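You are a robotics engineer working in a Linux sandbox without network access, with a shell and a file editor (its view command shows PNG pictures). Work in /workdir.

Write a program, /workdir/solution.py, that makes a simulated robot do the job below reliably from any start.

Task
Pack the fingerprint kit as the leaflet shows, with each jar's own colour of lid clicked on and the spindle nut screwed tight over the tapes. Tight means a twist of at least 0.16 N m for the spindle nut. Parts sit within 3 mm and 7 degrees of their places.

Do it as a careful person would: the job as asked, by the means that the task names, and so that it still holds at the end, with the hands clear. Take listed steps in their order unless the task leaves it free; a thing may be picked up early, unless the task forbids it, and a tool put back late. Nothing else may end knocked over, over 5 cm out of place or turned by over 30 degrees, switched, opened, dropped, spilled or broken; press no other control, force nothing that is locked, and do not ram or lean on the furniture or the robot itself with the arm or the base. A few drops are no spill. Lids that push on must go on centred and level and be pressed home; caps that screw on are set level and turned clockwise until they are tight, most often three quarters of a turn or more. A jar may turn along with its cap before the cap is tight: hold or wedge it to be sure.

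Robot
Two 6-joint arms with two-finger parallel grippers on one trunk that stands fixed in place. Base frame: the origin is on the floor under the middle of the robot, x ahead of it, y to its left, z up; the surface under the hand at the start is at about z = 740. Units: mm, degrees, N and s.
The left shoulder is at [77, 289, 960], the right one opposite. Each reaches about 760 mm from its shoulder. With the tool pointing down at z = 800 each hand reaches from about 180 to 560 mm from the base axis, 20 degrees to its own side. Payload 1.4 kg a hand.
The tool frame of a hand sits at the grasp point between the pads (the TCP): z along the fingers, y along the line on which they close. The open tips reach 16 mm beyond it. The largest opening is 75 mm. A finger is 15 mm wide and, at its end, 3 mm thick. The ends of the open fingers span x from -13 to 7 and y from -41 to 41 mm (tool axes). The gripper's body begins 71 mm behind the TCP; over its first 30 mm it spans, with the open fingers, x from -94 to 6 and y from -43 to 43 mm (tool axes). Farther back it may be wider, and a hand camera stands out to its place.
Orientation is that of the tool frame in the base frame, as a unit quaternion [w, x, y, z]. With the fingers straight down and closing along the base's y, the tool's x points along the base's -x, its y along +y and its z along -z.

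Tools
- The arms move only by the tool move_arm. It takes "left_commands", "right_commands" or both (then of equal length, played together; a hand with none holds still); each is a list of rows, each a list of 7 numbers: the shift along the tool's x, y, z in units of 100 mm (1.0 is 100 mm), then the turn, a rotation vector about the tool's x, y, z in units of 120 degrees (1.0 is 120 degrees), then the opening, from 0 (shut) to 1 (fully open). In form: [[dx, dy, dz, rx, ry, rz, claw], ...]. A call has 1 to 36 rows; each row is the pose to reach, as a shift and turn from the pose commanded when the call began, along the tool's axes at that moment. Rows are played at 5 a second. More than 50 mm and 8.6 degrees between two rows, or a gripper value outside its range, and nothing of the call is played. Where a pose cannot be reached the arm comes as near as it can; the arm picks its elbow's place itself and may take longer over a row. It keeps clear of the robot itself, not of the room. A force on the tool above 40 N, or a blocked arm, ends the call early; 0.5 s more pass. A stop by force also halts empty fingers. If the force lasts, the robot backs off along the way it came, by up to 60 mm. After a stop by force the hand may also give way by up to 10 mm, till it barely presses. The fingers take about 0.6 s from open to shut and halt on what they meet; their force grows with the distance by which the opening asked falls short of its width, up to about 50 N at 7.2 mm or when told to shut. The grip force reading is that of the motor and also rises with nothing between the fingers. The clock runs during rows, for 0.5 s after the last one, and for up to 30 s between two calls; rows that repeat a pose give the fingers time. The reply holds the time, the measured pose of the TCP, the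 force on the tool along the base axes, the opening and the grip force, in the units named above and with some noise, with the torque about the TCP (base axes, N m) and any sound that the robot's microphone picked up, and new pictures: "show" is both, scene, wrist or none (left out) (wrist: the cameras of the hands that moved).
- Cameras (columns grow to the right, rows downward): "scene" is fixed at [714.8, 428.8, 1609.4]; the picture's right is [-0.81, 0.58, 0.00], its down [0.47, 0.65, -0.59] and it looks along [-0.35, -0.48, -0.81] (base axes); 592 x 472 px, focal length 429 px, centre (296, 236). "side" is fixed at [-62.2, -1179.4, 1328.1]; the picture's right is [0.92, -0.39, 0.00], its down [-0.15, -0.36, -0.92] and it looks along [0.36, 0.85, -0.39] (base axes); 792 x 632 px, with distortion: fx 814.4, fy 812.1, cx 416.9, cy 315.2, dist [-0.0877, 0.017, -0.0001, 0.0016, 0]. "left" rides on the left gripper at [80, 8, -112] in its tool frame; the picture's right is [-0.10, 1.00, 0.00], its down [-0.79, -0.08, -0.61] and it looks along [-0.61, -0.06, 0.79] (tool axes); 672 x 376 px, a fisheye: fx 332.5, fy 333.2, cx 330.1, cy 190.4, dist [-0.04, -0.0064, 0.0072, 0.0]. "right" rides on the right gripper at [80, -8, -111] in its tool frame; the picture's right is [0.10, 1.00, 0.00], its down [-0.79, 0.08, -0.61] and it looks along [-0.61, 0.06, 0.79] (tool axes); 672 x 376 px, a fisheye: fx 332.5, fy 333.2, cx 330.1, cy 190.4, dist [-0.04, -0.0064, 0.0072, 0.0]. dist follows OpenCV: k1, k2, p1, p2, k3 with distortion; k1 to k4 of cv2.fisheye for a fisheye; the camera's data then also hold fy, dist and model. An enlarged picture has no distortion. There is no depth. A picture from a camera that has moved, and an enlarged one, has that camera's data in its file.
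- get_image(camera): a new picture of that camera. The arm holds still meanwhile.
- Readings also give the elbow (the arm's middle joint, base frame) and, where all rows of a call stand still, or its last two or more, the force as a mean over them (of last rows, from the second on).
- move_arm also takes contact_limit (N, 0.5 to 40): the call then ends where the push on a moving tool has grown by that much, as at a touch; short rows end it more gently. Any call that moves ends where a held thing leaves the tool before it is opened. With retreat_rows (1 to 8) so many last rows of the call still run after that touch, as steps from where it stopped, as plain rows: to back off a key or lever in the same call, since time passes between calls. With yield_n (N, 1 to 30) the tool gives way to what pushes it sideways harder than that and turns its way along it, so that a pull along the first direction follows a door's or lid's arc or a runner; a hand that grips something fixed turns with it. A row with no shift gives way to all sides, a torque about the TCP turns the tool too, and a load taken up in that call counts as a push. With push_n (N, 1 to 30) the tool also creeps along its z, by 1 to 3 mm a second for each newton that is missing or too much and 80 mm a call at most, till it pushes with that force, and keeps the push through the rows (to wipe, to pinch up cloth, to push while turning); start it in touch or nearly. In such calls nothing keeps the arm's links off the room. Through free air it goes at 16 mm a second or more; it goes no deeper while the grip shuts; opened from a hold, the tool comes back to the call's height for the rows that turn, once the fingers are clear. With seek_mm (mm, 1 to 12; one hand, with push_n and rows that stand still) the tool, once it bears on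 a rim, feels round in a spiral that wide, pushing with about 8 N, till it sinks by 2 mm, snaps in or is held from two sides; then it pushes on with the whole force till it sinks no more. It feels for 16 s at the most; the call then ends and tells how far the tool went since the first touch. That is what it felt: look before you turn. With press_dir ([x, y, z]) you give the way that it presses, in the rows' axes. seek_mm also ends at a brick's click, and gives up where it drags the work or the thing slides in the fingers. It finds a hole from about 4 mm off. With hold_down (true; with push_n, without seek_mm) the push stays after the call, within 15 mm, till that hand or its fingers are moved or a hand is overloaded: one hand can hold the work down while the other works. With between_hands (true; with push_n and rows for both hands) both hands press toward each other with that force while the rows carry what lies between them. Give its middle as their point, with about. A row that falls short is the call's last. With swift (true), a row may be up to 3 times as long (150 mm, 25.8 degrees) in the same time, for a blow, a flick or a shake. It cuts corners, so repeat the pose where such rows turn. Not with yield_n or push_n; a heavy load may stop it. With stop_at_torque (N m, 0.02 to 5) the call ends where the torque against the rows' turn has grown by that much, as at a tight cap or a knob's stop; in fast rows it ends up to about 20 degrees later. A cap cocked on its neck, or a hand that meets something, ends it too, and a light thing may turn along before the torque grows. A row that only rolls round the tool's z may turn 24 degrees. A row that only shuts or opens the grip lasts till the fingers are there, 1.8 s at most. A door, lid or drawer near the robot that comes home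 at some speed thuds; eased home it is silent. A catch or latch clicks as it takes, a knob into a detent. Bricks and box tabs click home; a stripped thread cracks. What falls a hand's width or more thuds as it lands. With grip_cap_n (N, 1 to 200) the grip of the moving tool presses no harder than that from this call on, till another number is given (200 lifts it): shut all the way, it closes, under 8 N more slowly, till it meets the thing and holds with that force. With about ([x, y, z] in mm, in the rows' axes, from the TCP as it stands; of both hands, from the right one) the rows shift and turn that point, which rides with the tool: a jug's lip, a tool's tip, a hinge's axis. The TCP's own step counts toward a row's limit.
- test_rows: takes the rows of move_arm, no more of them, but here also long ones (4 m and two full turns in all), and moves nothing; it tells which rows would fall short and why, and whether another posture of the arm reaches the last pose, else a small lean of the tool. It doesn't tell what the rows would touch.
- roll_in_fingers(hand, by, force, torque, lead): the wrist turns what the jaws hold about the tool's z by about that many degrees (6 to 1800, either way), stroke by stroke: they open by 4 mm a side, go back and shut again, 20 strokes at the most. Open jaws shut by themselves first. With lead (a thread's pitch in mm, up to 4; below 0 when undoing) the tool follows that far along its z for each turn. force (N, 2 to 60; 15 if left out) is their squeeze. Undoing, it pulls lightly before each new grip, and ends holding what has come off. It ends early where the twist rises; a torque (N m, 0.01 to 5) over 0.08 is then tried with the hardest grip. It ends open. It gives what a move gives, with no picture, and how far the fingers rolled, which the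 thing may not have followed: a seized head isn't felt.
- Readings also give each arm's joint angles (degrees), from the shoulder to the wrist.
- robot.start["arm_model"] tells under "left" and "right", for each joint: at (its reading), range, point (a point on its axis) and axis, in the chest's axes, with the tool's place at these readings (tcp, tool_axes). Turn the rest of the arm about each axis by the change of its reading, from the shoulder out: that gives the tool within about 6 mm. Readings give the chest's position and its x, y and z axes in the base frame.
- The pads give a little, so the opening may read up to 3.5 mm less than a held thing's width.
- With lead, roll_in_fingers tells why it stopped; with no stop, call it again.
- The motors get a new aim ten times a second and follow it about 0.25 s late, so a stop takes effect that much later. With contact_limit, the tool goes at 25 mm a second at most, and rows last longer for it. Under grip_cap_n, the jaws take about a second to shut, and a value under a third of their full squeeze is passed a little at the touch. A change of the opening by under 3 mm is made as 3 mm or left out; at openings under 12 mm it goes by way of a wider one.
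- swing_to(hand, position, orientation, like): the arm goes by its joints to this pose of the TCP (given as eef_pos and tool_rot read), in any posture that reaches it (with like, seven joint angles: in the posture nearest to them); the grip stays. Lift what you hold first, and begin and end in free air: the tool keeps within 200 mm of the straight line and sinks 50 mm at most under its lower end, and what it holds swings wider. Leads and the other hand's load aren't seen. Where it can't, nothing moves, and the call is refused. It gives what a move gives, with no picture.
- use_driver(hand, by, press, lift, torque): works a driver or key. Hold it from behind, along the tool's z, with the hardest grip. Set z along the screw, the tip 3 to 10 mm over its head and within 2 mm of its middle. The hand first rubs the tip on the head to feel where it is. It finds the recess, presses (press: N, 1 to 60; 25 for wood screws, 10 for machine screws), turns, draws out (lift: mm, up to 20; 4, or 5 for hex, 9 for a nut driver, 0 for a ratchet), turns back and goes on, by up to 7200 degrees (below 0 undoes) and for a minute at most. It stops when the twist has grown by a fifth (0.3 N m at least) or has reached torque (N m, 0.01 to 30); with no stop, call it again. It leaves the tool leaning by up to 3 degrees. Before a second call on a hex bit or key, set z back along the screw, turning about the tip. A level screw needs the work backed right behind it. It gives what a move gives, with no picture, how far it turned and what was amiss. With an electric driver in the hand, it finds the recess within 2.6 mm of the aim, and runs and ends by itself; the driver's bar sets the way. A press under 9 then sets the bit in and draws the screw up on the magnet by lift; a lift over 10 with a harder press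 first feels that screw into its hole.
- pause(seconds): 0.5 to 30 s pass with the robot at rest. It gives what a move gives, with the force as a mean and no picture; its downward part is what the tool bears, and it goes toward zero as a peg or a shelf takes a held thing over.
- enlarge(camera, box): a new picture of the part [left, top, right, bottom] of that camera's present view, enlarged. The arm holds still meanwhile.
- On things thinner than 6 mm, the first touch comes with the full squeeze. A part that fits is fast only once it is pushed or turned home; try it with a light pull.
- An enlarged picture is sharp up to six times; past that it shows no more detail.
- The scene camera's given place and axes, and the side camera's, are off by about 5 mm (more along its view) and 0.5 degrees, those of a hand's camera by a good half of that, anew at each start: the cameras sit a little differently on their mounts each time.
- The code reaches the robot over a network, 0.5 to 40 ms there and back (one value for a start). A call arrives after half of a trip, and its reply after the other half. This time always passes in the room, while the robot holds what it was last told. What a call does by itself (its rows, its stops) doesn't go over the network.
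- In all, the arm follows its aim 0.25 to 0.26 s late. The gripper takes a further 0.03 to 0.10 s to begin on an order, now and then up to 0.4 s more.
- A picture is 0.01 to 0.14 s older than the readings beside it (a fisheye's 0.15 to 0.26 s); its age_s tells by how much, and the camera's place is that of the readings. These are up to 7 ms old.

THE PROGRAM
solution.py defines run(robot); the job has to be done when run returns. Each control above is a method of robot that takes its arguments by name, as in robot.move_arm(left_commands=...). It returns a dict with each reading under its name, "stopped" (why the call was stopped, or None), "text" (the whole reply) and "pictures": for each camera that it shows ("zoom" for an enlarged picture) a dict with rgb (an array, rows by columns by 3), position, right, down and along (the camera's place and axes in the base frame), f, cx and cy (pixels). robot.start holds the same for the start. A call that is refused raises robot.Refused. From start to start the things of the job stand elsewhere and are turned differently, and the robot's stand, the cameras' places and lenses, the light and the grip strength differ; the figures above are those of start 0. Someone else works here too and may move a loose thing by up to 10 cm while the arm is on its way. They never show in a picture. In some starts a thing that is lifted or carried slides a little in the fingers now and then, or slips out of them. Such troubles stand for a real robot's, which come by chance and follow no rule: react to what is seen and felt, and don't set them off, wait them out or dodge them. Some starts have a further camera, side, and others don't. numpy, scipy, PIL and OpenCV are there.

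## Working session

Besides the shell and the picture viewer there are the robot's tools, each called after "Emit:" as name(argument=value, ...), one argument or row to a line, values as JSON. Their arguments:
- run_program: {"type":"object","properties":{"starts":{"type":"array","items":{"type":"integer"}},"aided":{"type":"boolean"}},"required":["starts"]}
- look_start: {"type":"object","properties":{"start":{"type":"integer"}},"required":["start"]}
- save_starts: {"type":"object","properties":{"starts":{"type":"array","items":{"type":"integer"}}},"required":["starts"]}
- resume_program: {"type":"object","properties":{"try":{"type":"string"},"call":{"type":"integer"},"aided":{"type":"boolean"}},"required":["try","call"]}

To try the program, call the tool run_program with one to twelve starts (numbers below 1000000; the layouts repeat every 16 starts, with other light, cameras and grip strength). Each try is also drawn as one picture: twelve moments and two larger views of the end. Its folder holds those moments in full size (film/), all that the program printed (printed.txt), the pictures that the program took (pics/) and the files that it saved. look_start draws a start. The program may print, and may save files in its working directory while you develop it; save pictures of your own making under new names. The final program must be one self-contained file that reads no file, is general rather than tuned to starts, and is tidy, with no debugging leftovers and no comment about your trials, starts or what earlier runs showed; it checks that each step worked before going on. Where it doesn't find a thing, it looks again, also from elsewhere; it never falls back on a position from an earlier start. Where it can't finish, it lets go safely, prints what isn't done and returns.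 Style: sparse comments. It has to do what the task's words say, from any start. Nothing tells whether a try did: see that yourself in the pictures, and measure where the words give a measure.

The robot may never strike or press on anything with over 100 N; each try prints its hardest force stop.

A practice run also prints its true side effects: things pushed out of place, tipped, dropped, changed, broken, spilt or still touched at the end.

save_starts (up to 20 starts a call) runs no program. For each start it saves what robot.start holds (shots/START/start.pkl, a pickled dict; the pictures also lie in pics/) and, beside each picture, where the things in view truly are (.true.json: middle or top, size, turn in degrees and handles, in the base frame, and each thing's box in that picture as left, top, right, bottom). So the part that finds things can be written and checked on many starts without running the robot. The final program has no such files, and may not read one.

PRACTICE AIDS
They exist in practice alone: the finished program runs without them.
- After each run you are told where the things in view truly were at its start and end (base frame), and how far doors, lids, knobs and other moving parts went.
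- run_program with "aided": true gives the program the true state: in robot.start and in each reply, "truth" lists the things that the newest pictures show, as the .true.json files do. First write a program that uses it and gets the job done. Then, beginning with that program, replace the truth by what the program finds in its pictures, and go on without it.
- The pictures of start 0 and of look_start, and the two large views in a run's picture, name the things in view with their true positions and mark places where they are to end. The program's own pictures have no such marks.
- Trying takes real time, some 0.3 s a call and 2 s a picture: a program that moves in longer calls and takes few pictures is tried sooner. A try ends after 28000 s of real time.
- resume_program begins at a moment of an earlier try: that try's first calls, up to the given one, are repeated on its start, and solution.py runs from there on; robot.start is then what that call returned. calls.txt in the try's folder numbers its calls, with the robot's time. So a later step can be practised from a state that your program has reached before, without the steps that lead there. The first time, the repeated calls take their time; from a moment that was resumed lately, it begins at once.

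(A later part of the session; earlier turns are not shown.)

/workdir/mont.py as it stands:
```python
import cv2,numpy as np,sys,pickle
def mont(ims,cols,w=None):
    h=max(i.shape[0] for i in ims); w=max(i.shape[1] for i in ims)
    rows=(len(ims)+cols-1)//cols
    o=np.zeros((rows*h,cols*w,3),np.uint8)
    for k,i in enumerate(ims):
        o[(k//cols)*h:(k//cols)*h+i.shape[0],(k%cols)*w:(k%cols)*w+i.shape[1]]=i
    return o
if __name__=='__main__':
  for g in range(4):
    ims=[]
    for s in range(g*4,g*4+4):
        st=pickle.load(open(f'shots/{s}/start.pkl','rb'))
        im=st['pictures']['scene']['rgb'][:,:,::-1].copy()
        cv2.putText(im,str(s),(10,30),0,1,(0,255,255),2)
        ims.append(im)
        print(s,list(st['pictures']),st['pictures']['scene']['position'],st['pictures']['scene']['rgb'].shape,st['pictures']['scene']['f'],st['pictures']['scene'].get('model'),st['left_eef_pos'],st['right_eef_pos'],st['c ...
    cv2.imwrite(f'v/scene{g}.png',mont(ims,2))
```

```bash
cd /workdir && cat src/h_job.py exp.py mk.sh lg.sh sh.py off.py
```

```text
from g_plan import *
#MAIN


# ---------------------------------------------------------------- the job

SLIP = np.array([1.5, 0.2, 1.5, 0.4, 2.5, 0.4])
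SEATED = [0.7, 0.7, 1.5, 1.0, 1.0, 1.0]


def centred(T, part):
    """A part's pose in the tool's frame, once the fingers have squared it up between them."""
    up = unit(T[:3, 2] * [1, 0, 1])
    side = unit(T[:3, 1] - up * (up @ T[:3, 1])) if part.is_round else max(Y, -Y, np.cross(up, Y), np.cross(Y, up), key=lambda v: v @ T[:3, 1])
    return pose(T[:3, 3] * [1, 0, 1], np.c_[np.cross(side, up), side, up])


class Packer(Planner):
    def take(self, part, plan):
        arm, grip = plan.arm, plan.grip
        target = lambda height: raised(part.pose @ plan.grasp, height)
        for other in self.arms:
            if other is not arm:
                self.park(other)
        lift = hover_height(part, grip)
        self.travel(arm, target(lift), min(OPEN, grip.width + SPARE))
        for height, tolerance in ((lift - 20, np.inf), (0, 1.5)):
            if not (self.look(arm, part, [[5, 5, 0, 0, 0, 0 if part.is_round else 5]])[part].good and self.shows(arm, part)):
                part.base = None
                raise Failure('it is not where it was seen')
            arm.lower(target(height), PAD, tolerance)
        arm.grip(0, part.kind.squeeze)
        log('  gripped', arm.width, 'off', to_twist(inverse(target(0)) @ arm.pose))  #DBG
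        if abs(arm.width - grip.width) > 5:
            raise Failure('the fingers closed on something else')
        self.origin = part.pose
        part.put(arm.pose @ centred(inverse(arm.pose) @ part.pose, part), [1, 0.4, 0.7, 0.7, 0.7, 0.7], arm)
        arm.load = part
        arm.slide(raised(arm.pose, 30))
        self.check_load(arm)
        log('  in hand', to_twist(plan.grasp @ part.local(self.belief.mean)), arm.width)  #DBG

    def check_load(self, arm):
        """Measures how the part sits in the fingers."""
        part = arm.load
        self.belief.loosen(part.block, 0.12 * SLIP)
        fits = self.look(arm, part, [SLIP, 3 * SLIP])
        if not fits[part].good:
            raise Failure('it is not to be seen in the hand')
        return fits

    def holding(self, arm, T):
        """The tool pose that puts the held part at this pose."""
        return T @ inverse(arm.load.local(self.belief.mean))

    def bring(self, arm, seat, entry):
        """Carries the held part to over its seat; returns the tool's pose by the part's height over the seat."""
        part = arm.load
        turns = spin(Z, np.arange(0, 360, 6.0 if part.is_round else 180))
        for spare in (1, 4, 8):
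            costs = self.rate(arm, self.holding(arm, raised(seat() @ turns, spare)), arm.width + SPARE, entry + 25, self.obstacles(arm, part))
            if np.isfinite(costs.min()):
                break
        else:
            raise Failure('its place is out of reach')
        turn = turns[costs.argmin()]
        target = lambda height: self.holding(arm, raised(seat() @ turn, height))
        log('  bring', spare, costs.min(), heading_of(target(0)), arm.solve(target(0)))  #DBG
        self.travel(arm, target(entry + 26 + 12 * (part.kind.shape is TAPE)))
        return target

    def foot(self, arm):
        return arm.load.local(self.belief.mean)[:3, 3]

    def offset(self, part):
        return (inverse(self.caddy.pose @ part.seat) @ part.pose)[:3, 3]

    def release(self, arm, plan, parent):
        part = arm.load
        resting = part.pose
        arm.grip(arm.width + SPARE)
        arm.load = None
        part.put(resting, SEATED, parent)
        arm.slide(raised(arm.pose, hover_height(part, plan.grip)))
        return self.look(arm, part, [[2, 2, 8, 3, 3, 0]])[part]

    def set_down(self, plan, site):
        arm, part = plan.arm, plan.arm.load
        target = self.bring(arm, lambda: site, 0)
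        for height in (10, -1):
            self.check_load(arm)
            arm.slide(target(height), self.foot(arm), step=6)
        self.release(arm, plan, None)
        part.stand(pose([*part.pose[:2, 3], TABLE]) @ spin(Z, yaw_of(part.pose)), 1.5)

    def enter(self, arm, target, entry):
        """Lowers the held part into the mouth of its seat."""
        part = arm.load
        for aside in [0 * X, 0 * X, *1.6 * circle(5)]:
            for height, tolerance in ((entry + 13, np.inf), (entry + 3, 1.5)):
                if not self.check_load(arm)[self.caddy].good:
                    raise Failure('the caddy is not where it was seen')
                spread = np.sqrt(np.diag(self.belief.predict(lambda x: inverse(self.caddy.locate(x)) @ part.locate(x))[1]))
                log('  align', self.offset(part), lean_of(part.pose), '+-', spread)  #DBG
                if norm(spread[:2]) > 0.5:
                    self.watch(part.pose[:3, 3] + 25 * Z, 220)
                    log('  watched', self.offset(part))  #DBG
                arm.lower(pose(aside) @ target(height), self.foot(arm), tolerance)
            arm.slide(pose(aside) @ target(entry - 8), self.foot(arm), step=3)
            log('  entered', self.offset(part), entry - 8, 'force', arm.force)  #DBG
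            if self.offset(part)[2] < entry - 5.5 or part.kind in (LIDS, NUTS):
                return
            arm.slide(target(entry + 24))
        raise Failure('it does not go in')

    def press(self, arm, part):
        rest = arm.aim
        for force in (12, 24, 33):
            reply = arm.bear(-force * Z, point=self.foot(arm), rows=3, hold=2)
            log('  press', force, self.offset(part), lean_of(part.pose), arm.force, arm.torque)  #DBG
        arm.send(np.linspace(arm.aim, rest, 4)[1:], hold=2)
        log('  eased', self.offset(part), lean_of(part.pose), arm.force, arm.torque)  #DBG
        self.check_load(arm)
        log('  pressed', self.offset(part), lean_of(part.pose))  #DBG

    def insert(self, plan):
        arm, part = plan.arm, plan.arm.load
        target = self.bring(arm, lambda: self.caddy.pose @ part.seat, part.kind.entry)
        self.enter(arm, target, part.kind.entry)
        if part.kind is LIDS:
            self.press(arm, part)
        elif part.kind is NUTS:
            self.screw(arm, part)
        else:
            arm.slide(target(-2), self.foot(arm), step=5)
            log('  down', self.offset(part), 'force', arm.force)  #DBG
        fit = self.release(arm, plan, self.caddy)
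        log('  seated', fit.good, self.offset(part), lean_of(part.pose), 'caddy', self.caddy.pose[:3, 3])  #DBG
        part.done = True

    def recover(self):
        for arm in self.arms:
            if arm.load:
                raise RuntimeError('holding')
            if arm.pose[2, 3] < 900:
                arm.sync()
                arm.grip(max(arm.opening, arm.width + SPARE))
                arm.slide(raised(arm.pose, 30))
        self.survey()

    def pack(self, part):
        for _ in range(4):
            try:
                if not part.known:
                    raise Failure('it is not to be seen')
                plan = self.plan(part)
                self.take(part, plan)
                if plan.site is None:
                    return self.insert(plan)
                self.set_down(plan, plan.site)
            except Failure as failure:
                log('FAILURE', part.name, failure)  #DBG
                print(f'{part.name}: {failure}')
                self.recover()
from h_job import *
#MAIN
def run(robot):
    w=Packer(robot);w.survey()
    for part in w.parts.values():
        if part.name=='spindle nut': continue
        log('=====',part.name,time.process_time());w.dump()
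        try: w.pack(part)
        except RuntimeError as e: return
    for a in w.arms: w.park(a)
#!/bin/bash
# mk.sh [-f] files... : concatenates into solution.py; -f strips the #DBG lines
python3 - "$@" <<'P'
import sys
files=sys.argv[1:];final=files[0]=='-f';out=''
for f in files[final:]:
    s=open(f).read()
    if '#MAIN\n' in s: s=s.split('#MAIN\n',1)[1]
    out+=s
if final: out=''.join(l for l in out.splitlines(True) if '#DBG' not in l)
compile(out,'solution.py','exec')
open('solution.py','w').write(out)
P
#!/bin/bash
# lg.sh run_start [pattern] : log without per-fit lines
sed -n '/=====/,$p' runs/$1/log.txt | grep -v '^      \|^   shot\|^direct\|^found\|^leaflet' | cut -c1-190
import sys,cv2,numpy as np
# sh.py run cols shot... : montage of overlay pictures
run,cols=sys.argv[1],int(sys.argv[2]);ims=[]
for n in sys.argv[3:]:
    im=cv2.imread('runs/%s/s%03d.jpg'%(run,int(n)))
    if im is None: continue
    if im.shape[1]==1008: im=im[:470,180:830]
    else: im=cv2.resize(im,None,fx=470/im.shape[0],fy=470/im.shape[0],interpolation=cv2.INTER_AREA);im=np.pad(im,((0,0),(0,max(0,650-im.shape[1])),(0,0)))[:470,:650]
    im=im.copy();cv2.putText(im,n,(5,20),0,0.7,(0,255,255),2);ims.append(im)
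while len(ims)%cols: ims.append(0*ims[0])
cv2.imwrite('v/m.png',np.vstack([np.hstack(ims[i:i+cols]) for i in range(0,len(ims),cols)]))
import sys,os
from surv import *
from h_job import *
import a_geom,time
class R:
    def __init__(s,n): s.start=pickle.load(open(f'shots/{n}/start.pkl','rb'))
class Cam:
    def __init__(s,v):s.T=v['T'];s.name=v['src']
    def camera(s,x,p):return s.T+0*x[...,:1,None]
World.save=lambda *a:0
def world(s,cls=None):
    w=(cls or Packer)(R(s));d=load(s);t=d['truth'][0]
    w.caddy.put(pose([*t['centre'][:2],DECK])@spin(Z,t['yaw']),[.1]*6)
    for a in w.arms:a.q=PARKED.copy()
    f=f'v/world{s}.pkl'
    if not os.path.exists(f):
        V=[View(Picture(v['data']),v['T'],Solids([(pose(),FURNITURE.solids[1:]),(v['tool'],finger_shape(v['width']).solids)] if v['tool'] is not None else w.robot_solids(None))) for v in d['views'] if v['tag']!='start']
        w.find_all(V,[(Cam(v),Picture(v['data'])) for v in d['views'] if v['src'] in('scene','side')]);pickle.dump(({t.name:t.pose for t in w.things()},w.tabletop),open(f,'wb'))
    P,w.tabletop=pickle.load(open(f,'rb'))
    for t in [*w.parts.values(),*w.racks,w.leaflet]:
        if t.name in P:t.put(P[t.name],[.1]*6)
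        else: print('missing',t.name)
    TT=np.array([t['centre'][:2] for t in d['truth']])
    bad=[p.name for p in w.parts.values() if p.known and p.name not in('red lid','spindle nut') and norm(TT-p.pose[:2,3],axis=1).min()>7]
    if bad:print('BAD',bad)
    return w
if __name__=='__main__':
  for s in map(int,sys.argv[1:]):
    w=world(s);t0=time.time();line=''
    for p in w.parts.values():
        line+=' '+''.join(x[0] if i==0 and ' ' in p.name else x[:3] for i,x in enumerate(p.name.split()))+':'
        try:
          for k in range(3):
            pl=w.plan(p);line+='%s%.0f/%.0f'%(pl.arm.name[0].upper(),np.degrees(np.arcsin(-pl.grasp[2,0])),pl.cost)
            if pl.site is None:break
            p.put(pl.site,[.1]*6);line+='>'
        except Failure as e: line+='FAIL'
        p.put(w.caddy.pose@p.seat,[.1]*6)
    print(s,line,'%.0fs'%(time.time()-t0))
```

```bash
cd /workdir && ./lg.sh 020_start0 | head -230; ls runs | tail -20; ls runs/020_start0 | head -20
```

```text
===== black jar 35.57
plan black jar 2.54 right Grip(width=42, tips=25, heading=None) pitch -0.00 heading 24.00 site None q [65.87 65.08 48.21 61.55 88.2  39.78]
  travel right [243.82 142.47 831.76] via 831.76 800.00 short 16.39
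  colour 0.54
    lower [-0.62  1.08  0.32] dq [-0.12  1.28  2.33 -4.05  0.    0.  ] err [-0.   -0.4   0.7  -0.48 -0.02 -0.11]
  colour 0.50
    lower [ 0.27  1.17 -0.46] dq [-0.05  1.17  4.69 -6.24  0.    0.  ] err [ 0.06 -0.01 -0.06  0.31  0.01 -0.01]
  gripped 40.30 off [-1.03  1.34  1.39 -0.29 -0.26 -0.02]
  in hand [-1.03 -0.08  3.08  0.84 -0.9  -0.02] 40.30
  bring 1 7.75 46.90 [ 49.01  27.3  115.82  33.17  88.71   0.14]
  travel right [261.12 -86.24 838.03] via 856.98 800.00 short 2.00
  align [ 0.8   2.36 45.03] 0.33 +- [0.19 0.15 0.29 0.2  0.23 0.91]
    lower [ 0.04  0.75 -0.9 ] dq [-0.15  0.95  1.81 -2.76  0.    0.  ] err [-0.09 -0.12 -0.05  0.27 -0.08 -0.02]
  align [-0.4   1.35 32.04] 0.62 +- [0.16 0.15 0.28 0.21 0.2  1.51]
    lower [-0.36  1.35 -0.94] dq [-0.16  1.3   0.6  -1.58  0.    0.  ] err [-0.18 -0.02 -0.18  0.48  0.01 -0.01]
  entered [-0.26  0.68 11.67] 12 force [0.5 0.3 2. ]
  down [-1.32  0.24 -0.7 ] force [ 0.3 -0.5  6.4]
  seated True [-1.86  0.3  -1.45] 1.49 caddy [380.34 -37.68 774.13]
===== white jar 38.61
plan white jar 2.61 left Grip(width=42, tips=25, heading=None) pitch -5.00 heading 12.00 site None q [-9.74 39.81 99.8  47.   90.42  5.26]
  travel right [ 206.96 -396.77 1041.35] via 841.00 800.00 short 7.08
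  travel left [379.76 351.57 831.91] via 831.91 800.00 short 16.38
  colour 0.66
    lower [-1.27 -1.83 -0.24] dq [-0.27  2.08  1.31 -3.17  0.   -0.68] err [-0.09  0.1  -0.26  0.34 -0.03 -0.06]
  colour 0.61
    lower [-0.52 -0.29 -1.79] dq [-0.29  3.85  1.47 -5.31  0.    0.  ] err [ 0.01 -0.3  -0.01  0.14 -0.01  0.09]
  gripped 41.00 off [ 0.48 -0.21  2.36  0.22  0.12  0.08]
  in hand [0.96 0.46 2.02 0.15 0.15 0.05] 41.00
  bring 1 4.28 -109.18 [ 59.71  64.74  48.2   72.05  94.11 -46.62]
  travel left [323.69 -82.93 839.11] via 907.01 360.00 short 2.00
  align [-4.25 -1.25 46.94] 0.25 +- [0.15 0.12 0.27 0.16 0.18 1.46]
    lower [-0.57  1.83 -2.12] dq [-0.52  0.24  2.66 -3.1   0.    0.  ] err [-0.01  0.15 -0.65  0.5  -0.09  0.45]
  align [-0.02  2.02 31.71] 0.26 +- [0.13 0.09 0.21 0.12 0.15 1.46]
    lower [ 0.8  -0.1   0.78] dq [ 0.11  0.52  0.93 -1.7   0.    0.  ] err [ 0.   -0.14  0.32 -0.19 -0.05 -0.05]
  entered [ 0.55 -0.59 12.32] 12 force [-0.5 -0.4  2.9]
  down [ 0.12 -0.51 -1.34] force [0.9 0.2 2.2]
  seated True [ 0.05 -0.16 -2.01] 0.28 caddy [380.35 -37.67 774.12]
===== red jar 41.46
plan red jar 2.90 left Grip(width=42, tips=25, heading=None) pitch 10.00 heading -12.00 site None q [ 3.02 63.22 52.36 56.26 89.25 -6.01]
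  travel left [554.69 272.96 832.4 ] via 1107.40 360.00 short -10.25
  colour 0.75
    lower [-0.3   0.2   1.65] dq [ 0.06  1.13  2.86 -4.43  0.    0.  ] err [-0.06 -0.19  0.53 -0.65 -0.01 -0.16]
  colour 0.70
    lower [ 0.99 -0.09  0.89] dq [-0.    1.84  3.97 -5.95  0.    0.  ] err [ 0.01 -0.15  0.52 -0.33 -0.    0.  ]
  gripped 41.00 off [-1.56  0.23 -0.35 -0.16 -0.11 -0.24]
  in hand [-0.67 -0.13 -0.59  0.04  0.2  -0.24] 41.00
  bring 1 0.88 -48.85 [47.99 63.26 48.87 59.   90.43  1.97]
  travel left [389.2  -77.22 842.35] via 1010.09 360.00 short 2.00
  align [-2.39 -3.04 46.91] 0.32 +- [0.17 0.11 0.23 0.16 0.2  0.82]
    lower [-1.72 -1.35  0.69] dq [-0.41 -0.13  3.43 -3.19  0.    0.  ] err [-0.07  0.1  -0.    0.1   0.11  0.04]
  align [-0.84 -0.76 33.25] 0.44 +- [0.14 0.09 0.17 0.12 0.17 0.82]
    lower [1.06 0.02 0.82] dq [-0.12  0.38  1.62 -1.91  0.    0.  ] err [ 0.1   0.33 -0.55  0.46  0.03 -0.02]
  entered [ 0.39  0.15 12.24] 12 force [ 0.9 -0.2  1.1]
  down [ 0.7  -0.43 -0.33] force [ 0.1 -0.8  2.2]
  seated True [ 0.77 -0.59 -1.81] 0.64 caddy [380.32 -37.66 774.11]
===== black lid 45.76
plan black lid 8.18 left Grip(width=44.8, tips=2.5, heading=None) pitch -5.00 heading 48.00 site None q [ -1.55  37.51 110.34  37.32  87.2   49.26]
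  travel left [371.31 263.84 801.24] via 876.24 360.00 short 0.67
  colour 0.63
    lower [-0.24 -0.19  0.2 ] dq [ 0.1   2.73  1.3  -3.87  0.    0.  ] err [-0.12  0.21 -0.26  0.29  0.13  0.02]
  colour 0.69
    lower [-0.46 -0.25 -0.02] dq [-0.01  3.51  0.61 -3.81  0.    0.  ] err [-0.08  0.12 -0.17  0.15 -0.01 -0.08]
  gripped 42.80 off [ 0.83 -0.11  0.09 -0.23 -0.33  0.76]
  in hand [-0.46  0.35  0.48 -0.    0.53  0.76] 42.80
  bring 1 0.12 -61.85 [61.61 62.28 49.85 74.24 90.12  2.34]
  travel left [259.48 -89.73 844.13] via 888.37 360.00 short 2.00
  align [-1.69 -1.41 36.36] 0.49 +- [0.15 0.11 0.25 0.4  0.35 1.45]
    lower [-0.92 -0.79  2.68] dq [-0.17 -0.13  3.28 -3.27  0.   -0.88] err [-0.02 -0.24  1.   -0.63 -0.02 -0.3 ]
  align [-1.73  0.17 25.08] 0.79 +- [0.14 0.11 0.23 0.37 0.32 1.51]
    lower [-0.27 -0.45 -0.47] dq [-0.17 -0.34  3.27 -3.59  0.    0.  ] err [ 0.03 -0.17  0.27 -0.11  0.01  0.25]
  entered [ 0.19 -0.51  3.49] 2 force [-1.  -0.1  2.1]
  press 12 [ 0.34 -0.71 -0.94] 0.41 [-4.5  8.2  4.8] [0.04 0.02 0.04]
    REPLY {'heard': 'snap'} ['heard: snap']
  press 24 [-0.01  0.52 -4.52] 0.48 [ 1.4 -3.6 20.7] [ 0.03 -0.16 -0.04]
  press 33 [-1.11  2.85 -8.24] 0.86 [ 2.1 -4.6 29.5] [ 0.   -0.11 -0.04]
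  eased [-0.11  0.36 -2.01] 0.39 [  4.2 -10.    0.9] [0.05 0.03 0.03]
  pressed [ 0.17  0.67 -1.19] 0.53
  seated True [ 0.06  0.82 -0.7 ] 0.18 caddy [380.32 -37.66 774.08]
===== white lid 48.51
plan white lid 8.61 left Grip(width=44.8, tips=2.5, heading=None) pitch -0.00 heading -72.00 site None q [ 29.39  37.85 108.19  35.89  90.59 -39.98]
  travel left [359.61 159.12 801.19] via 851.19 800.00 short 1.10
  colour 0.73
    lower [-0.36  0.77 -1.04] dq [ 0.13  2.89  0.67 -3.82  0.    0.  ] err [ 0.   -0.1  -0.12  0.08  0.01 -0.06]
  colour 0.72
    lower [ 0.07 -0.41 -0.25] dq [ 0.08  3.08  0.8  -3.93  0.    0.  ] err [-0.16  0.05 -0.13  0.2  -0.04  0.01]
  gripped 42.80 off [-0.31 -0.17  0.35 -0.26  0.08 -0.33]
  in hand [-0.69  0.63 -0.02  0.31  0.48 -0.3 ] 42.80
  bring 1 0.39 -90.78 [ 57.42  62.14  48.89  69.82  90.47 -30.68]
  travel left [324.31 -84.28 844.61] via 812.24 360.00 short 1.08
  align [-0.35 -2.43 39.31] 0.59 +- [0.07 0.12 0.17 0.2  0.21 0.71]
    lower [-1.48  0.72  0.27] dq [-0.16  0.56  2.73 -2.69  0.    0.  ] err [-0.17  0.23 -0.41  0.19  0.01  0.13]
  align [-2.05  0.84 23.01] 0.29 +- [0.06 0.12 0.15 0.21 0.19 0.71]
    lower [-0.74 -0.41 -0.62] dq [-0.17  0.51  1.26 -2.06  0.    0.  ] err [-0.06 -0.38  0.57 -0.43 -0.01  0.1 ]
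  entered [ 0.18 -0.37  2.3 ] 2 force [ 0.2 -0.7  1.8]
  press 12 [-1.5  -0.55 -1.62] 0.48 [-2.9  3.2  8.2] [-0.01 -0.05 -0.01]
    REPLY {'heard': 'snap'} ['heard: snap']
  press 24 [-2.76  0.52 -5.61] 0.68 [ 1.9 -0.6 23.3] [ 0.02 -0.09 -0.01]
  press 33 [ -4.43   2.05 -10.87] 1.27 [ 0.6  0.9 29.7] [-0.15 -0.3   0.01]
  eased [ 0.07 -1.47 -0.37] 0.41 [-6.1  8.8 -0.6] [ 0.03 -0.05  0.02]
  pressed [ 0.51 -0.39  1.13] 0.25
  seated True [-0.43  0.58 -0.77] 0.54 caddy [380.34 -37.62 774.06]
===== red lid 50.80
plan red lid 9.91 left Grip(width=44.8, tips=2.5, heading=None) pitch 20.00 heading -48.00 site None q [ 19.24  66.37  52.09  45.23  81.18 -24.52]
  travel left [560.94 112.14 802.09] via 877.09 800.00 short 2.00
  colour 0.74
    lower [-1.3   0.98 -0.96] dq [ 0.01  2.57  0.54 -3.01 -0.73  0.77] err [-0.03  0.08 -0.22 -0.11 -0.12  0.37]
  colour 0.77
    lower [-0.83  0.16 -1.16] dq [ 0.08  1.65  1.85 -3.75  0.    0.  ] err [ 0.02 -0.26  0.36 -0.34 -0.02 -0.15]
  gripped 43.20 off [ 1.68 -0.63  1.95  0.09  0.05  0.08]
  in hand [-0.08 -0.32  2.2   0.01 -0.42  0.07] 43.20
  bring 1 1.46 -49.14 [47.86 50.69 71.25 39.93 89.56  1.73]
  travel left [388.26 -75.88 843.18] via 959.89 440.00 short 2.00
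  align [-2.13 -0.27 37.25] 0.78 +- [0.12 0.15 0.14 0.16 0.15 0.71]
    lower [-1.81  0.56 -0.13] dq [ 0.05  0.75  2.04 -3.12  0.71  0.  ] err [-0.05 -0.05  0.11 -0.48  0.12 -0.01]
  align [-1.65  0.74 23.04] 0.31 +- [0.11 0.14 0.13 0.15 0.15 0.72]
    lower [-0.39 -0.01  0.72] dq [-0.1   0.82  0.93 -1.99  0.    0.  ] err [ 0.05  0.16 -0.12  0.01  0.01  0.07]
  entered [ 0.62 -0.03  6.9 ] 2 force [ 0.3 -1.2 11.3]
  press 12 [0.7  0.84 6.18] 0.16 [-4.9  4.9 11.5] [-0.04 -0.24  0.02]
    REPLY {'heard': 'snap'} ['heard: snap']
  press 24 [-1.83  4.68 -4.3 ] 1.06 [-1.4  0.6 12.8] [0.   0.06 0.01]
  press 33 [ -4.52   8.03 -13.2 ] 2.20 [ 1.2 -1.4 27. ] [-0.16 -0.01  0.02]
  eased [-0.43  1.6  -2.07] 0.40 [ 2.6 -2.5  0.5] [-0.01  0.07 -0.05]
  pressed [-0.87  0.77 -1.59] 0.26
  seated True [-0.93  1.23 -1.23] 0.47 caddy [380.34 -37.63 774.03]
===== white cards 53.93
plan white cards 0.87 right Grip(width=16, tips=42, heading=90) pitch -10.00 heading -30.32 site None q [-16.21  42.54  88.39  54.36  88.4   12.41]
  travel left [ 209.58  406.98 1058.59] via 846.72 440.00 short 6.25
  travel right [ 403.58 -381.95  858.46] via 858.46 800.00 short 8.90
  colour 0.62
    lower [-1.55  0.64 -0.98] dq [-0.17  2.18  1.57 -3.53 -0.99 -0.65] err [ 0.01  0.04 -0.39  0.26 -0.04 -0.06]
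  colour 0.61
    lower [-0.03  0.16 -0.84] dq [-0.17  3.17  2.43 -5.73  0.    0.  ] err [-0.01 -0.2   0.14  0.   -0.06  0.23]
  gripped 15.70 off [ 0.6  -0.39  1.95 -0.04  0.28 -0.22]
  in hand [-0.45 -0.7   1.63  0.23 -0.08 -0.51] 15.70
  bring 1 0.65 95.42 [ 39.45  55.98  61.89  62.69  96.55 -58.  ]
  travel right [448.86 -70.86 856.27] via 906.54 800.00 short 2.00
  align [-4.29  1.36 42.87] 1.01 +- [0.12 0.17 0.37 0.27 0.09 0.23]
    lower [-1.12  1.56 -0.68] dq [-0.11  0.09  2.12 -3.02  0.69  0.  ] err [ 0.04 -0.14  0.18 -0.11  0.43  0.  ]
  align [-0.26  1.68 31.86] 0.20 +- [0.11 0.15 0.29 0.25 0.08 0.21]
    lower [-0.11 -0.15  0.27] dq [-0.18  0.36  1.39 -1.71  0.    0.  ] err [ 0.05  0.16 -0.22  0.13  0.   -0.  ]
  entered [ 0.22  0.16 12.27] 12 force [-3.2 -2.8  1.5]
  down [ 0.32  0.01 -0.83] force [-0.9 -0.1  2.1]
  seated True [ 0.96 -0.71 -2.1 ] 0.36 caddy [380.31 -37.7  774.03]
===== black cards 55.32
plan black cards 1.24 right Grip(width=16, tips=42, heading=90) pitch -0.00 heading -30.95 site None q [-22.37  31.34 104.56  39.01  89.87   6.9 ]
  travel right [ 379.77 -420.35  860.28] via 860.28 800.00 short 7.68
  colour 0.65
    lower [ 0.5  -0.31  0.79] dq [-0.    1.34  2.7  -4.27  0.66 -0.7 ] err [ 0.   -0.19  0.24 -0.23 -0.02  0.02]
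  colour 0.68
    lower [-0.37 -0.09 -0.62] dq [-0.09  3.38  3.39 -6.82  0.    0.  ] err [-0.01 -0.09 -0.01 -0.01  0.01  0.14]
  gripped 15.70 off [ 0.99 -1.07  1.83  0.12  0.06  0.29]
  in hand [-0.76 -2.08  1.39  0.57  0.24 -0.  ] 15.70
  bring 1 0.73 94.91 [ 33.83  58.46  54.79  61.7   88.19 -63.16]
  travel right [487.   -70.29 856.62] via 910.03 800.00 short 2.00
  align [-4.68  2.42 44.35] 1.86 +- [0.09 0.3  0.36 0.56 0.09 0.1 ]
    lower [-0.05  1.36 -0.2 ] dq [-1.11 -1.1   4.43 -4.59 -1.32 -1.11] err [-0.07 -0.06 -0.15 -0.    0.05 -0.09]
  align [ 0.75 -0.22 31.13] 0.09 +- [0.09 0.22 0.27 0.44 0.09 0.18]
    lower [-0.98 -0.05 -1.54] dq [ 0.08  0.14  1.61 -1.71  0.    0.  ] err [-0.1   0.01 -0.6   0.36  0.03 -0.1 ]
  entered [-0.17  1.24 14.14] 12 force [-2.1  0.3  1.9]
  down [ 0.15  1.15 -0.09] force [-0.1  0.5  1.8]
  seated True [ 0.79  0.51 -2.45] 1.32 caddy [380.34 -37.66 774.03]
===== ink box 56.89
plan ink box 2.05 right Grip(width=16, tips=42, heading=90) pitch -5.00 heading -30.75 site None q [-9.6  40.91 89.69 48.73 87.7  19.49]
  travel right [ 427.42 -340.27  858.13] via 858.13 800.00 short 7.12
  colour 0.71
    lower [0.14 0.55 1.39] dq [-0.18  1.    3.39 -3.9   0.   -0.66] err [-0.07  0.34 -0.39  0.38  0.01  0.09]
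  colour 0.66
    lower [-0.07  0.81  0.08] dq [-0.16  3.6   2.51 -5.58  0.    0.  ] err [-0.14  0.23 -0.32  0.38  0.05  0.02]
  gripped 15.50 off [ 1.05  0.19  1.44 -0.4   0.18 -0.44]
  in hand [-0.37 -0.52  0.62  0.8   0.24 -0.07] 15.50
  bring 1 1.72 -85.03 [ 21.6   57.2   58.13  58.49  85.01 105.01]
  travel right [525.39 -65.55 857.39] via 907.57 800.00 short 2.00
  align [-4.44  2.57 48.91] 0.65 +- [0.1  0.22 0.36 0.35 0.1  0.14]
    lower [0.99 0.91 2.5 ] dq [-0.42  0.52  2.73 -3.78  0.    0.  ] err [-0.01 -0.5   1.22 -0.88 -0.02 -0.19]
  align [ 1.41  0.16 34.58] 0.44 +- [0.08 0.17 0.27 0.27 0.07 0.12]
    lower [1.42 0.54 1.58] dq [ 0.04  0.08  2.52 -2.51  0.    0.  ] err [-0.02 -0.18  0.64 -0.32 -0.   -0.03]
    lower [0.04 0.24 1.78] dq [-0.02  0.38  0.49 -0.89  0.    0.  ] err [-0.02 -0.05  0.28 -0.2   0.   -0.01]
  entered [-0.35  0.02 12.69] 12 force [-0.5 -1.2  2. ]
  down [-0.62  0.01 -1.16] force [-0.1  0.   2.7]
  seated True [-0.03  0.23 -2.81] 0.87 caddy [380.36 -37.65 774.03]
===== lower tape 58.48
plan lower tape 6.50 right Grip(width=54, tips=5, heading=None) pitch -10.00 heading -60.00 site None q [-45.11  25.11 132.63  26.72  87.29  12.93]
  travel right [ 227.53 -426.49  809.7 ] via 809.70 800.00 short 4.06
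  colour 0.55
    lower [-0.12 -0.19  0.77] dq [-0.29  3.1   2.06 -4.76  0.    0.  ] err [ 0.08  0.14 -0.11  0.06  0.    0.11]
  colour 0.57
    lower [-1.61  0.39  0.14] dq [-0.13  5.73  1.39 -6.93  0.    0.  ] err [ 0.2   0.28 -0.44  0.31 -0.08  0.32]
    lower [-0.19  0.12  1.14] dq [ 0.11  1.3   0.57 -2.03  0.    0.  ] err [ 0.06 -0.18  0.32 -0.53  0.01  0.08]
  gripped 52.70 off [ 0.54 -0.35  0.45 -0.32  0.19  0.03]
  in hand [ 0.45 -2.18  1.16 -0.51  0.18  0.13] 52.70
  bring 1 4.20 148.77 [  44.33   64.64   48.85   59.09   98.69 -106.6 ]
  travel right [500.98  14.41 883.7 ] via 814.14 360.00 short 2.00
  align [-9.92  1.81 91.26] 0.44 +- [0.18 0.22 0.27 0.24 0.25 0.82]
    lower [-2.57 -1.25 -2.34] dq [-0.8   1.75  2.69 -4.77  0.    0.  ] err [-0.08  0.43 -1.43  0.52  0.09  0.05]
  align [-3.93 -0.16 61.66] 0.93 +- [0.13 0.15 0.22 0.21 0.21 0.82]
    lower [-0.61  0.26  3.24] dq [-0.25 -0.38  2.36 -2.8   0.    0.  ] err [-0.1  -0.11  1.17 -1.06 -0.07 -0.12]
    lower [-1.07 -0.02 -0.67] dq [-0.09 -0.21  1.87 -1.85  0.    0.  ] err [-0.05 -0.27  0.36 -0.32  0.1   0.07]
  entered [-1.69 -2.18 45.77] 44 force [-0.1  0.8 -0.6]
  down [-6.36 -2.86 -2.54] force [3.3 6.7 5.5]
  seated True [ 0.5  -2.38 -0.04] 0.82 caddy [384.95 -36.77 774.03]
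===== upper tape 60.77
plan upper tape 4.97 right Grip(width=54, tips=5, heading=None) pitch -10.00 heading 0.00 site None q [ -2.83  25.07 133.53  27.35  90.2   -4.86]
  travel right [ 268.1  -316.45  809.76] via 884.76 540.00 short 2.00
  colour 0.54
    lower [-1.98 -0.45 -0.43] dq [-0.18  3.51  1.18 -5.25  0.    0.  ] err [ 0.19  0.04 -0.28  0.    0.18  0.06]
  colour 0.26
    lower [-1.18 -0.34 -0.9 ] dq [ 0.04  5.48  1.19 -6.91  0.    0.  ] err [ 0.04 -0.28 -0.01 -0.    0.03  0.07]
  gripped 53.50 off [ 0.55  0.16  1.1   0.35  0.25 -0.24]
  in hand [ 1.1   0.24  1.07  0.23 -0.25 -0.3 ] 53.50
  bring 1 2.13 -79.50 [ 28.75  62.45  47.99  61.58  78.91 106.54]
  travel right [505.48  11.72 883.78] via 813.87 440.00 short 2.00
  align [-6.99 -0.47 62.21] 0.74 +- [0.21 0.14 0.27 0.25 0.24 1.45]
    lower [0.28 0.52 1.07] dq [-0.25  0.85  3.31 -4.83  0.   -0.57] err [ 0.01 -0.62  1.33 -0.84 -0.04 -0.19]
  align [ 0.67  2.27 42.37] 0.14 +- [0.15 0.1  0.23 0.19 0.21 1.45]
    lower [-0.38 -1.01 -1.78] dq [-0.18 -1.29  5.18 -3.79  0.    0.  ] err [ 0.12 -0.38  0.5  -0.47  0.01  0.34]
  entered [-1.74 -0.38 21.69] 20 force [8.7 4.6 0.3]
  down [-4.05  1.28 -0.26] force [6.7 2.3 6.6]
  seated True [ 0.85 -1.83  0.08] 1.14 caddy [390.39 -41.53 774.03]
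===== torch 63.36
plan torch 0.76 right Grip(width=28.8, tips=64, heading=None) pitch 5.00 heading -36.00 site None q [-7.15 59.5  49.64 61.37 92.13 26.47]
  travel right [ 548.49 -350.25  872.37] via 891.10 440.00 short 1.14
  colour 0.45
    lower [0.69 1.26 1.81] dq [-0.63  4.89 -4.51 -0.3   0.   -0.83] err [-0.12  0.46 -0.56  0.46 -0.19 -0.16]
  colour 0.45
    lower [ 0.37 -0.44  0.93] dq [-0.46  0.5   6.56 -6.88  0.    0.  ] err [ 0.02 -0.02  0.17 -0.06 -0.01  0.33]
  gripped 28.10 off [-1.62  0.61  0.84 -0.16 -0.19  0.03]
  in hand [-4.17  1.89  1.23 -0.18  0.48  0.05] 28.10
  bring 1 0.31 40.60 [44.1  47.11 69.98 52.74 88.36  1.53]
  travel right [385.18   3.17 879.2 ] via 925.37 360.00 short 2.00
  align [11.16 -5.51 47.9 ] 0.60 +- [0.16 0.13 0.27 0.11 0.14 0.82]
012_start104
012_start105
012_start106
012_start107
012_start108
012_start109
012_start110
012_start111
013_start0
014_start0
015_start0
015_start17
016_start0
017_start0
017_start16
018_start0
019_start0
019_start1
020_start0
020_start1
calls.txt
d035.pkl
d041.pkl
d047.pkl
d053.pkl
d060.pkl
d067.pkl
d074.pkl
d080.pkl
d086.pkl
d092.pkl
d098.pkl
d104.pkl
d110.pkl
d116.pkl
d122.pkl
d125.pkl
d128.pkl
d134.pkl
film
```

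View /workdir/start0/pics/000_scene.png

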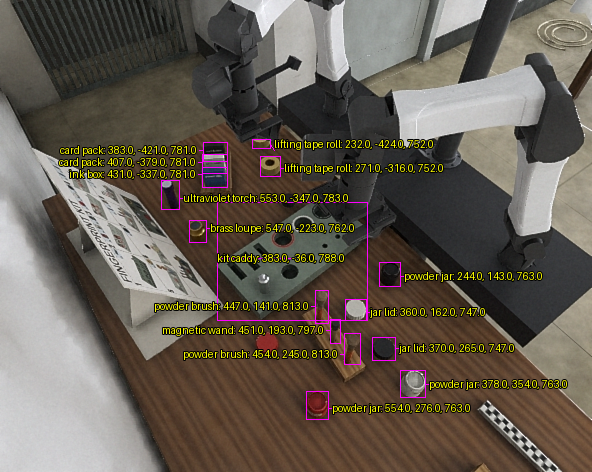

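```bash
cd /workdir && ./lg.sh 020_start0 | sed -n '230,330p'; ls runs/020_start0 | grep -v '^s[0-9]\|^d[0-9]'; cat runs/020_start0/printed.txt | tail -20; echo; ./lg.sh 020_start1 | grep -n '=====\|FAIL\|seated\|short -'
```

```text
  align [11.16 -5.51 47.9 ] 0.60 +- [0.16 0.13 0.27 0.11 0.14 0.82]
    lower [-0.11 -0.31 -1.32] dq [ 1.39 -0.17  3.8  -3.1   0.    1.32] err [-0.02  0.11 -0.36  0.43 -0.02 -0.03]
  align [ 0.69 -1.29 30.43] 0.26 +- [0.15 0.12 0.22 0.1  0.12 0.82]
    lower [-1.   -1.01 -1.95] dq [ 0.2   0.14  1.48 -1.78  0.    0.  ] err [ 0.03  0.04 -0.61  0.42  0.11 -0.01]
  entered [ 0.03 -0.12 12.12] 12 force [-4.3 -4.3 -0.4]
  down [ 0.25 -0.11 -0.97] force [-0.7 -0.9  1.7]
  seated True [ 0.1   0.25 -1.52] 0.09 caddy [380.01 -36.6  774.02]
===== loupe 65.63
plan loupe 1.20 right Grip(width=32, tips=29, heading=None) pitch 5.00 heading 12.00 site None q [ 9.36 62.05 53.26 54.7  89.04 -4.68]
  travel right [ 543.9  -225.71  830.17] via 830.17 360.00 short 8.84
  colour 0.41
    lower [ 0.26 -0.53  0.87] dq [ 0.11  2.55  0.05 -2.67  0.    0.  ] err [ 0.01  0.02  0.11 -0.03 -0.01  0.  ]
  colour 0.43
    lower [-0.36 -0.19  1.01] dq [ 0.07  1.33  3.28 -4.62  0.    0.  ] err [-0.04  0.33 -0.49  0.23 -0.01  0.01]
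  gripped 35.30 off [ 0.89  0.48  0.06  0.3  -0.06 -0.2 ]
  in hand [-0.58  0.44  0.25  0.38  0.37 -0.17] 35.30
  bring 1 0.59 10.58 [39.78 58.84 55.62 55.89 91.59 27.05]
  travel right [430.37   9.3  845.14] via 938.97 440.00 short 2.00
  align [ 0.6   3.92 49.69] 0.61 +- [0.14 0.08 0.18 0.12 0.17 0.71]
    lower [ 0.6   1.15 -1.93] dq [-0.32  0.28  3.4  -3.12  0.    0.  ] err [-0.01 -0.19  0.12  0.3  -0.15 -0.01]
  align [-1.77  0.26 28.02] 0.41 +- [0.17 0.07 0.16 0.1  0.19 0.72]
    lower [0.14 0.66 1.81] dq [-0.14 -0.08  1.28 -1.62  0.    0.  ] err [-0.04 -0.19  0.77 -0.63  0.03 -0.06]
  entered [-0.52 -0.56 11.2 ] 12 force [-1.5 -1.1  2.1]
  down [-0.68 -0.58 -1.73] force [-6.2 -3.9  3.3]
  seated True [ 0.25 -0.87 -1.88] 0.58 caddy [379.92 -37.42 774.01]
===== outer brush 68.78
plan outer brush 0.09 left Grip(width=24, tips=112, heading=None) pitch -0.00 heading -24.00 site None q [22.06 48.2  60.33 73.11 90.47  0.89]
  travel right [ 205.64 -395.78 1037.34] via 842.39 800.00 short 1.54
  travel left [446.72 138.04 926.42] via 926.42 800.00 short 14.31
  colour 0.41
    lower [-0.44 -1.31  0.55] dq [-0.29 -0.14  5.05 -4.97  0.    0.  ] err [-0.06  0.14  0.05  0.13  0.01  0.01]
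  colour 0.34
    lower [ 1.25 -0.08  0.48] dq [-0.1   0.39  6.82 -7.23  0.    0.  ] err [ 0.11  0.13 -0.18  0.32  0.08 -0.02]
  gripped 22.90 off [-1.61  0.59 -0.49  0.32 -0.51 -0.33]
  in hand [-4.75  1.98 -0.44  0.65  1.2  -0.28] 22.90
  bring 1 0.10 -60.82 [58.7  30.87 87.34 62.09 90.38  0.78]
  travel left [238.85 -10.55 928.59] via 928.99 800.00 short 1.86
  align [-1.16  1.47 44.  ] 0.89 +- [0.24 0.18 0.59 0.13 0.16 0.82]
    lower [ 0.07 -0.67 -0.7 ] dq [-0.02 -0.44  3.06 -3.42  0.    0.  ] err [ 0.18  0.01 -0.05  0.16  0.12  0.03]
  align [-0.1  -0.98 32.37] 0.52 +- [0.24 0.17 0.58 0.11 0.15 0.91]
    lower [ 1.44 -2.52 -0.1 ] dq [-0.04  0.31  1.69 -1.91  0.    0.  ] err [-0.1  -0.29  0.28  0.21 -0.14 -0.03]
    lower [-1.28  0.98  0.84] dq [-0.07  0.35  1.29 -1.41  0.    0.  ] err [-0.04  0.2  -0.24  0.1   0.01 -0.07]
    lower [-0.28 -0.2   1.63] dq [-0.    0.47  1.1  -1.23  0.    0.  ] err [-0.07  0.13  0.01  0.08 -0.01  0.01]
  entered [-0.31  0.55 11.66] 12 force [ 0.9 -0.1  2.3]
  down [-0.06  0.   -2.29] force [0.3 1.1 2.3]
  seated True [ 0.27 -0.57 -2.64] 0.53 caddy [380.1  -37.94 774.02]
===== inner brush 72.14
plan inner brush 0.05 left Grip(width=24, tips=112, heading=None) pitch -0.00 heading -12.00 site None q [ 8.42 43.27 68.97 69.45 90.84 -0.84]
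  travel left [455.43 241.52 926.42] via 926.42 800.00 short 8.89
  colour 0.34
    lower [-0.47  0.65 -1.16] dq [-0.03  0.2   4.8  -4.7   0.    0.  ] err [ 0.05  0.06 -0.35  0.31 -0.03 -0.02]
  colour 0.37
    lower [ 1.37 -0.31  0.35] dq [-0.01  0.87  5.45 -6.53  0.    0.  ] err [-0.04 -0.32  0.64 -0.38 -0.    0.04]
  gripped 22.50 off [-0.92  0.08  0.96  0.02  0.01 -0.24]
  in hand [-3.01  0.3   0.99  0.1   0.89 -0.23] 22.50
  bring 1 0.05 -54.92 [53.16 35.76 80.06 64.99 90.66  1.01]
  travel left [279.89  -5.9  927.07] via 1102.15 360.00 short -2.45
  align [ 0.66  1.41 45.95] 0.22 +- [0.25 0.12 0.36 0.08 0.14 0.71]
    lower [-0.77  0.36  0.45] dq [ 0.21  0.12  2.73 -3.08  0.    0.  ] err [-0.05  0.08  0.02 -0.19 -0.04 -0.28]
  align [-0.16 -1.08 34.15] 0.26 +- [0.22 0.11 0.33 0.07 0.13 0.71]
    lower [-0.36 -0.28 -0.32] dq [-0.09  0.43  1.9  -2.14  0.    0.  ] err [ 0.12  0.08 -0.24  0.23  0.1   0.03]
  entered [ 0.24  1.19 11.87] 12 force [ 0.2 -0.8  1.8]
  down [ 0.28  0.28 -1.63] force [-0.9  1.8  1.7]
  seated True [ 0.59 -0.39 -2.02] 0.21 caddy [380.64 -38.54 774.  ]
===== wand 75.71
plan wand 0.07 left Grip(width=15.8, tips=80, heading=None) pitch -5.00 heading -12.00 site None q [14.6  53.08 60.17 74.1  90.37  5.38]
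  travel left [451.7  189.68 894.27] via 894.27 800.00 short 4.83
  colour 0.52
    lower [-1.56  0.43  0.36] dq [ 0.17  0.91  3.67 -4.41  0.    0.  ] err [ 0.06 -0.01  0.01 -0.2   0.21 -0.05]
  colour 0.62
    lower [-0.36  0.33 -0.54] dq [ 0.07  1.21  5.23 -6.8   0.    0.  ] err [ 0.07  0.19 -0.33  0.24  0.01 -0.05]
  gripped 14.90 off [ 2.18 -0.06  3.14  0.03  0.4  -0.02]
  in hand [-0.03  0.36  1.2   0.55  0.91 -0.04] 14.90
  bring 1 0.02 -49.06 [48.   47.81 67.75 70.21 90.18  1.76]
  travel left [320.15  -0.79 894.8 ] via 1117.80 360.00 short -1.98
  align [ 0.25 -3.33 47.87] 2.35 +- [0.26 0.11 0.66 0.09 0.19 0.91]
    lower [ 0.28 -0.8  -0.43] dq [-0.16  3.51 -2.28  1.13  0.   -0.82] err [-0.03  0.3  -0.52  0.29 -0.08  0.23]
  align [-0.67 -1.15 33.1 ] 0.81 +- [0.19 0.1  0.51 0.08 0.14 0.91]
    lower [ 0.4  -0.86  0.6 ] dq [-0.14  1.4  -0.02 -0.66  0.    0.  ] err [ 0.06  0.45 -0.56  0.76 -0.02 -0.03]
  entered [-0.26 -0.29 11.48] 12 force [-0.3 -0.8  1.9]
  down [-0.   -0.34 -1.18] force [-0.1 -0.1  2. ]
  seated True [ 1.26 -0.72 -2.07] 0.27 caddy [379.4  -38.07 773.99]
  travel left [ 209.18  406.55 1054.87] via 1095.42 360.00 short -3.91
calls.txt
film
film.png
log.txt
pics
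printed.txt
solution.py

1:===== black jar 36.62
21:  seated True [ 2.64 -0.95 -0.14] 1.66 caddy [486.49  29.2  774.01]
22:===== white jar 38.84
39:  seated True [-0.08  0.5  -2.22] 0.10 caddy [481.6   29.   774.06]
40:===== red jar 41.43
57:  seated True [ 0.32 -0.16 -1.99] 0.19 caddy [481.96  28.86 774.01]
58:===== black lid 44.63
60:  travel left [692.99 293.93 800.8 ] via 1100.80 360.00 short -6.29
68:  travel left [598.44  83.31 842.66] via 1108.35 360.00 short -0.00
80:  seated True [ 0.78 -0.16 -1.39] 0.14 caddy [481.97  28.89 774.01]
81:===== white lid 46.57
103:  seated True [ 1.35 -0.56 -1.05] 0.64 caddy [481.93  28.84 773.99]
104:===== red lid 48.18
126:  seated True [ 0.74  0.31 -1.4 ] 0.68 caddy [480.47  29.07 773.97]
127:===== white cards 51.14
146:  seated True [ 1.18 -2.18 -3.23] 2.36 caddy [481.69  29.33 774.1 ]
147:===== black cards 53.27
165:  seated True [-0.68  3.76 -0.22] 0.55 caddy [481.7   29.27 774.09]
166:===== ink box 55.07
183:  seated True [-0.92  0.58 -1.96] 2.03 caddy [481.67  29.27 774.1 ]
184:===== lower tape 56.41
201:  seated True [-0.05 -1.28 -0.08] 0.33 caddy [481.64  29.31 774.11]
202:===== upper tape 59.25
206:FAILURE upper tape it is not where it was seen
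211:FAILURE upper tape it is not where it was seen
216:FAILURE upper tape it is not where it was seen
221:FAILURE upper tape it is not where it was seen
223:===== torch 110.96
240:  seated True [ 1.52  0.46 -2.37] 0.80 caddy [481.4   28.9  773.96]
241:===== loupe 112.81
258:  seated True [-0.22  0.77 -2.25] 0.56 caddy [481.4   28.91 773.96]
259:===== outer brush 115.93
264:FAILURE outer brush it is not where it was seen
267:FAILURE outer brush it is not where it was seen
272:FAILURE outer brush it is not where it was seen
276:FAILURE outer brush it is not where it was seen
278:===== inner brush 158.06
289:FAILURE inner brush the caddy is not where it was seen
```

```bash
cd /workdir && cat t8.py; cat surv.py; cat runs/020_start0/calls.txt | sed -n '1,5p;200,215p' | cut -c1-250; ls runs/020_start0/film runs/020_start0/pics | head -30
```

```text
from surv import *
from mont import mont
from scipy.optimize import least_squares
import copy
C=copy.deepcopy(CADDY);k=(norm(C.edges[:,0,:2]-[125,42],axis=1)>14);C.edges=C.edges[k];C.rods=C.rods[:0]
views=[]
for s in range(0,16,2):
    d=load(s);t=d['truth'][0];W=pose([*t['centre'][:2],772])@spin(Z,t['yaw'])
    for v in d['views']:
        if v['tool'] is None: continue
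        p=Picture(v['data']);G=inverse(v['T'])@W;top=locus(G,np.array([125,42,55.]))
        bl=Solids([(inverse(v['T'])@v['tool'],finger_shape(v['width']).solids)])
        if norm(top)>330 or top[2]<0 or not p.holds(p.project(top[None])[0],50) or bl.hide(np.zeros(3),top[None],15)[0]: continue
        f=Fit(p,C,G,np.diag([3,3,3,.5,.5,.5])**2,bl)
        if f.share>.85 and f.count>300: views.append((p,f.pose))
print(len(views))
mk=lambda x,y,z1,r2,z2,rs,zs:Shape().lathe([(12,0),(12,z1),(r2,z2),(rs,z2),(rs,zs-.7),(rs-.7,zs)],[(12,z1),(r2,z2),(rs-.7,zs)],(x,y))
x=np.array([125,42,46,9,49,3,62.])
for it,reach in enumerate((4,4,3,2,2)):
    data=[]
    for p,T in views:
        rows=mk(*x).outline(inverse(T)[:3,3]);px,n=image_edges(p,T,rows);o,st=find_edges(p,px,n,np.zeros(len(px),bool),reach)
        J=[]
        for i in range(len(x)):
            r2=mk(*(x+1e-3*np.eye(len(x))[i])).outline(inverse(T)[:3,3])
            J.append(((image_edges(p,T,r2)[0]-px)*n).sum(1)/1e-3 if len(r2)==len(rows) else 0*o)
        data.append(np.c_[np.array(J).T,o][st>.06])
    D=np.vstack(data);x=x+least_squares(lambda d:np.r_[D[:,:-1]@d-D[:,-1],.3*d],0*x,loss='cauchy',f_scale=.4).x;print(x)
ims=[]
for p,T in views[:8]:
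    px=image_edges(p,T,mk(*x).outline(inverse(T)[:3,3]))[0];c=(px.min(0)+px.max(0))/2;s=260/np.ptp(px,axis=0).max()
    im=cv2.warpAffine(p.rgb[:,:,::-1],np.array([[s,0,160-c[0]*s],[0,s,160-c[1]*s]]),(320,320),flags=cv2.INTER_CUBIC)
    for q in (px-c)*s+160: cv2.circle(im,tuple(q.round().astype(int)),1,(0,255,0),-1)
    ims.append(im)
cv2.imwrite('v/m.png',mont(ims,4))
import sys,pickle,glob
sys.path.insert(0,'src')
from e_world import *
np.set_printoptions(suppress=True,precision=2,linewidth=200)
def load(s):
    return pickle.load(open(glob.glob(f'runs/01[12]_start{96+s}/survey.pkl')[0],'rb'))
1 0.8 s swing_to
2 3.7 s move_arm
3 4.4 s swing_to
4 6.9 s move_arm
5 6.9 s get_image
200 369.0 s move_arm
201 370.3 s move_arm
202 372.6 s move_arm
203 372.6 s get_image
204 377.9 s move_arm
205 377.9 s get_image
206 379.8 s move_arm
207 379.8 s get_image
208 381.9 s move_arm
209 383.8 s move_arm
210 385.7 s move_arm
211 385.7 s get_image
212 391.2 s move_arm
213 391.2 s get_image
214 393.3 s move_arm
215 393.3 s get_image
runs/020_start0/film:
00_0s.png
01_35s.png
02_64s.png
03_90s.png
04_128s.png
05_165s.png
06_223s.png
07_276s.png
08_347s.png
09_435s.png
10_536s.png
11_648s.png

runs/020_start0/pics:
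000_left.json
000_left.png
000_right.json
000_right.png
000_scene.json
000_scene.png
000_side.json
000_side.png
006_scene.json
006_scene.png
007_side.json
007_side.png
008_zoom.json
008_zoom.png
009_zoom.json
```

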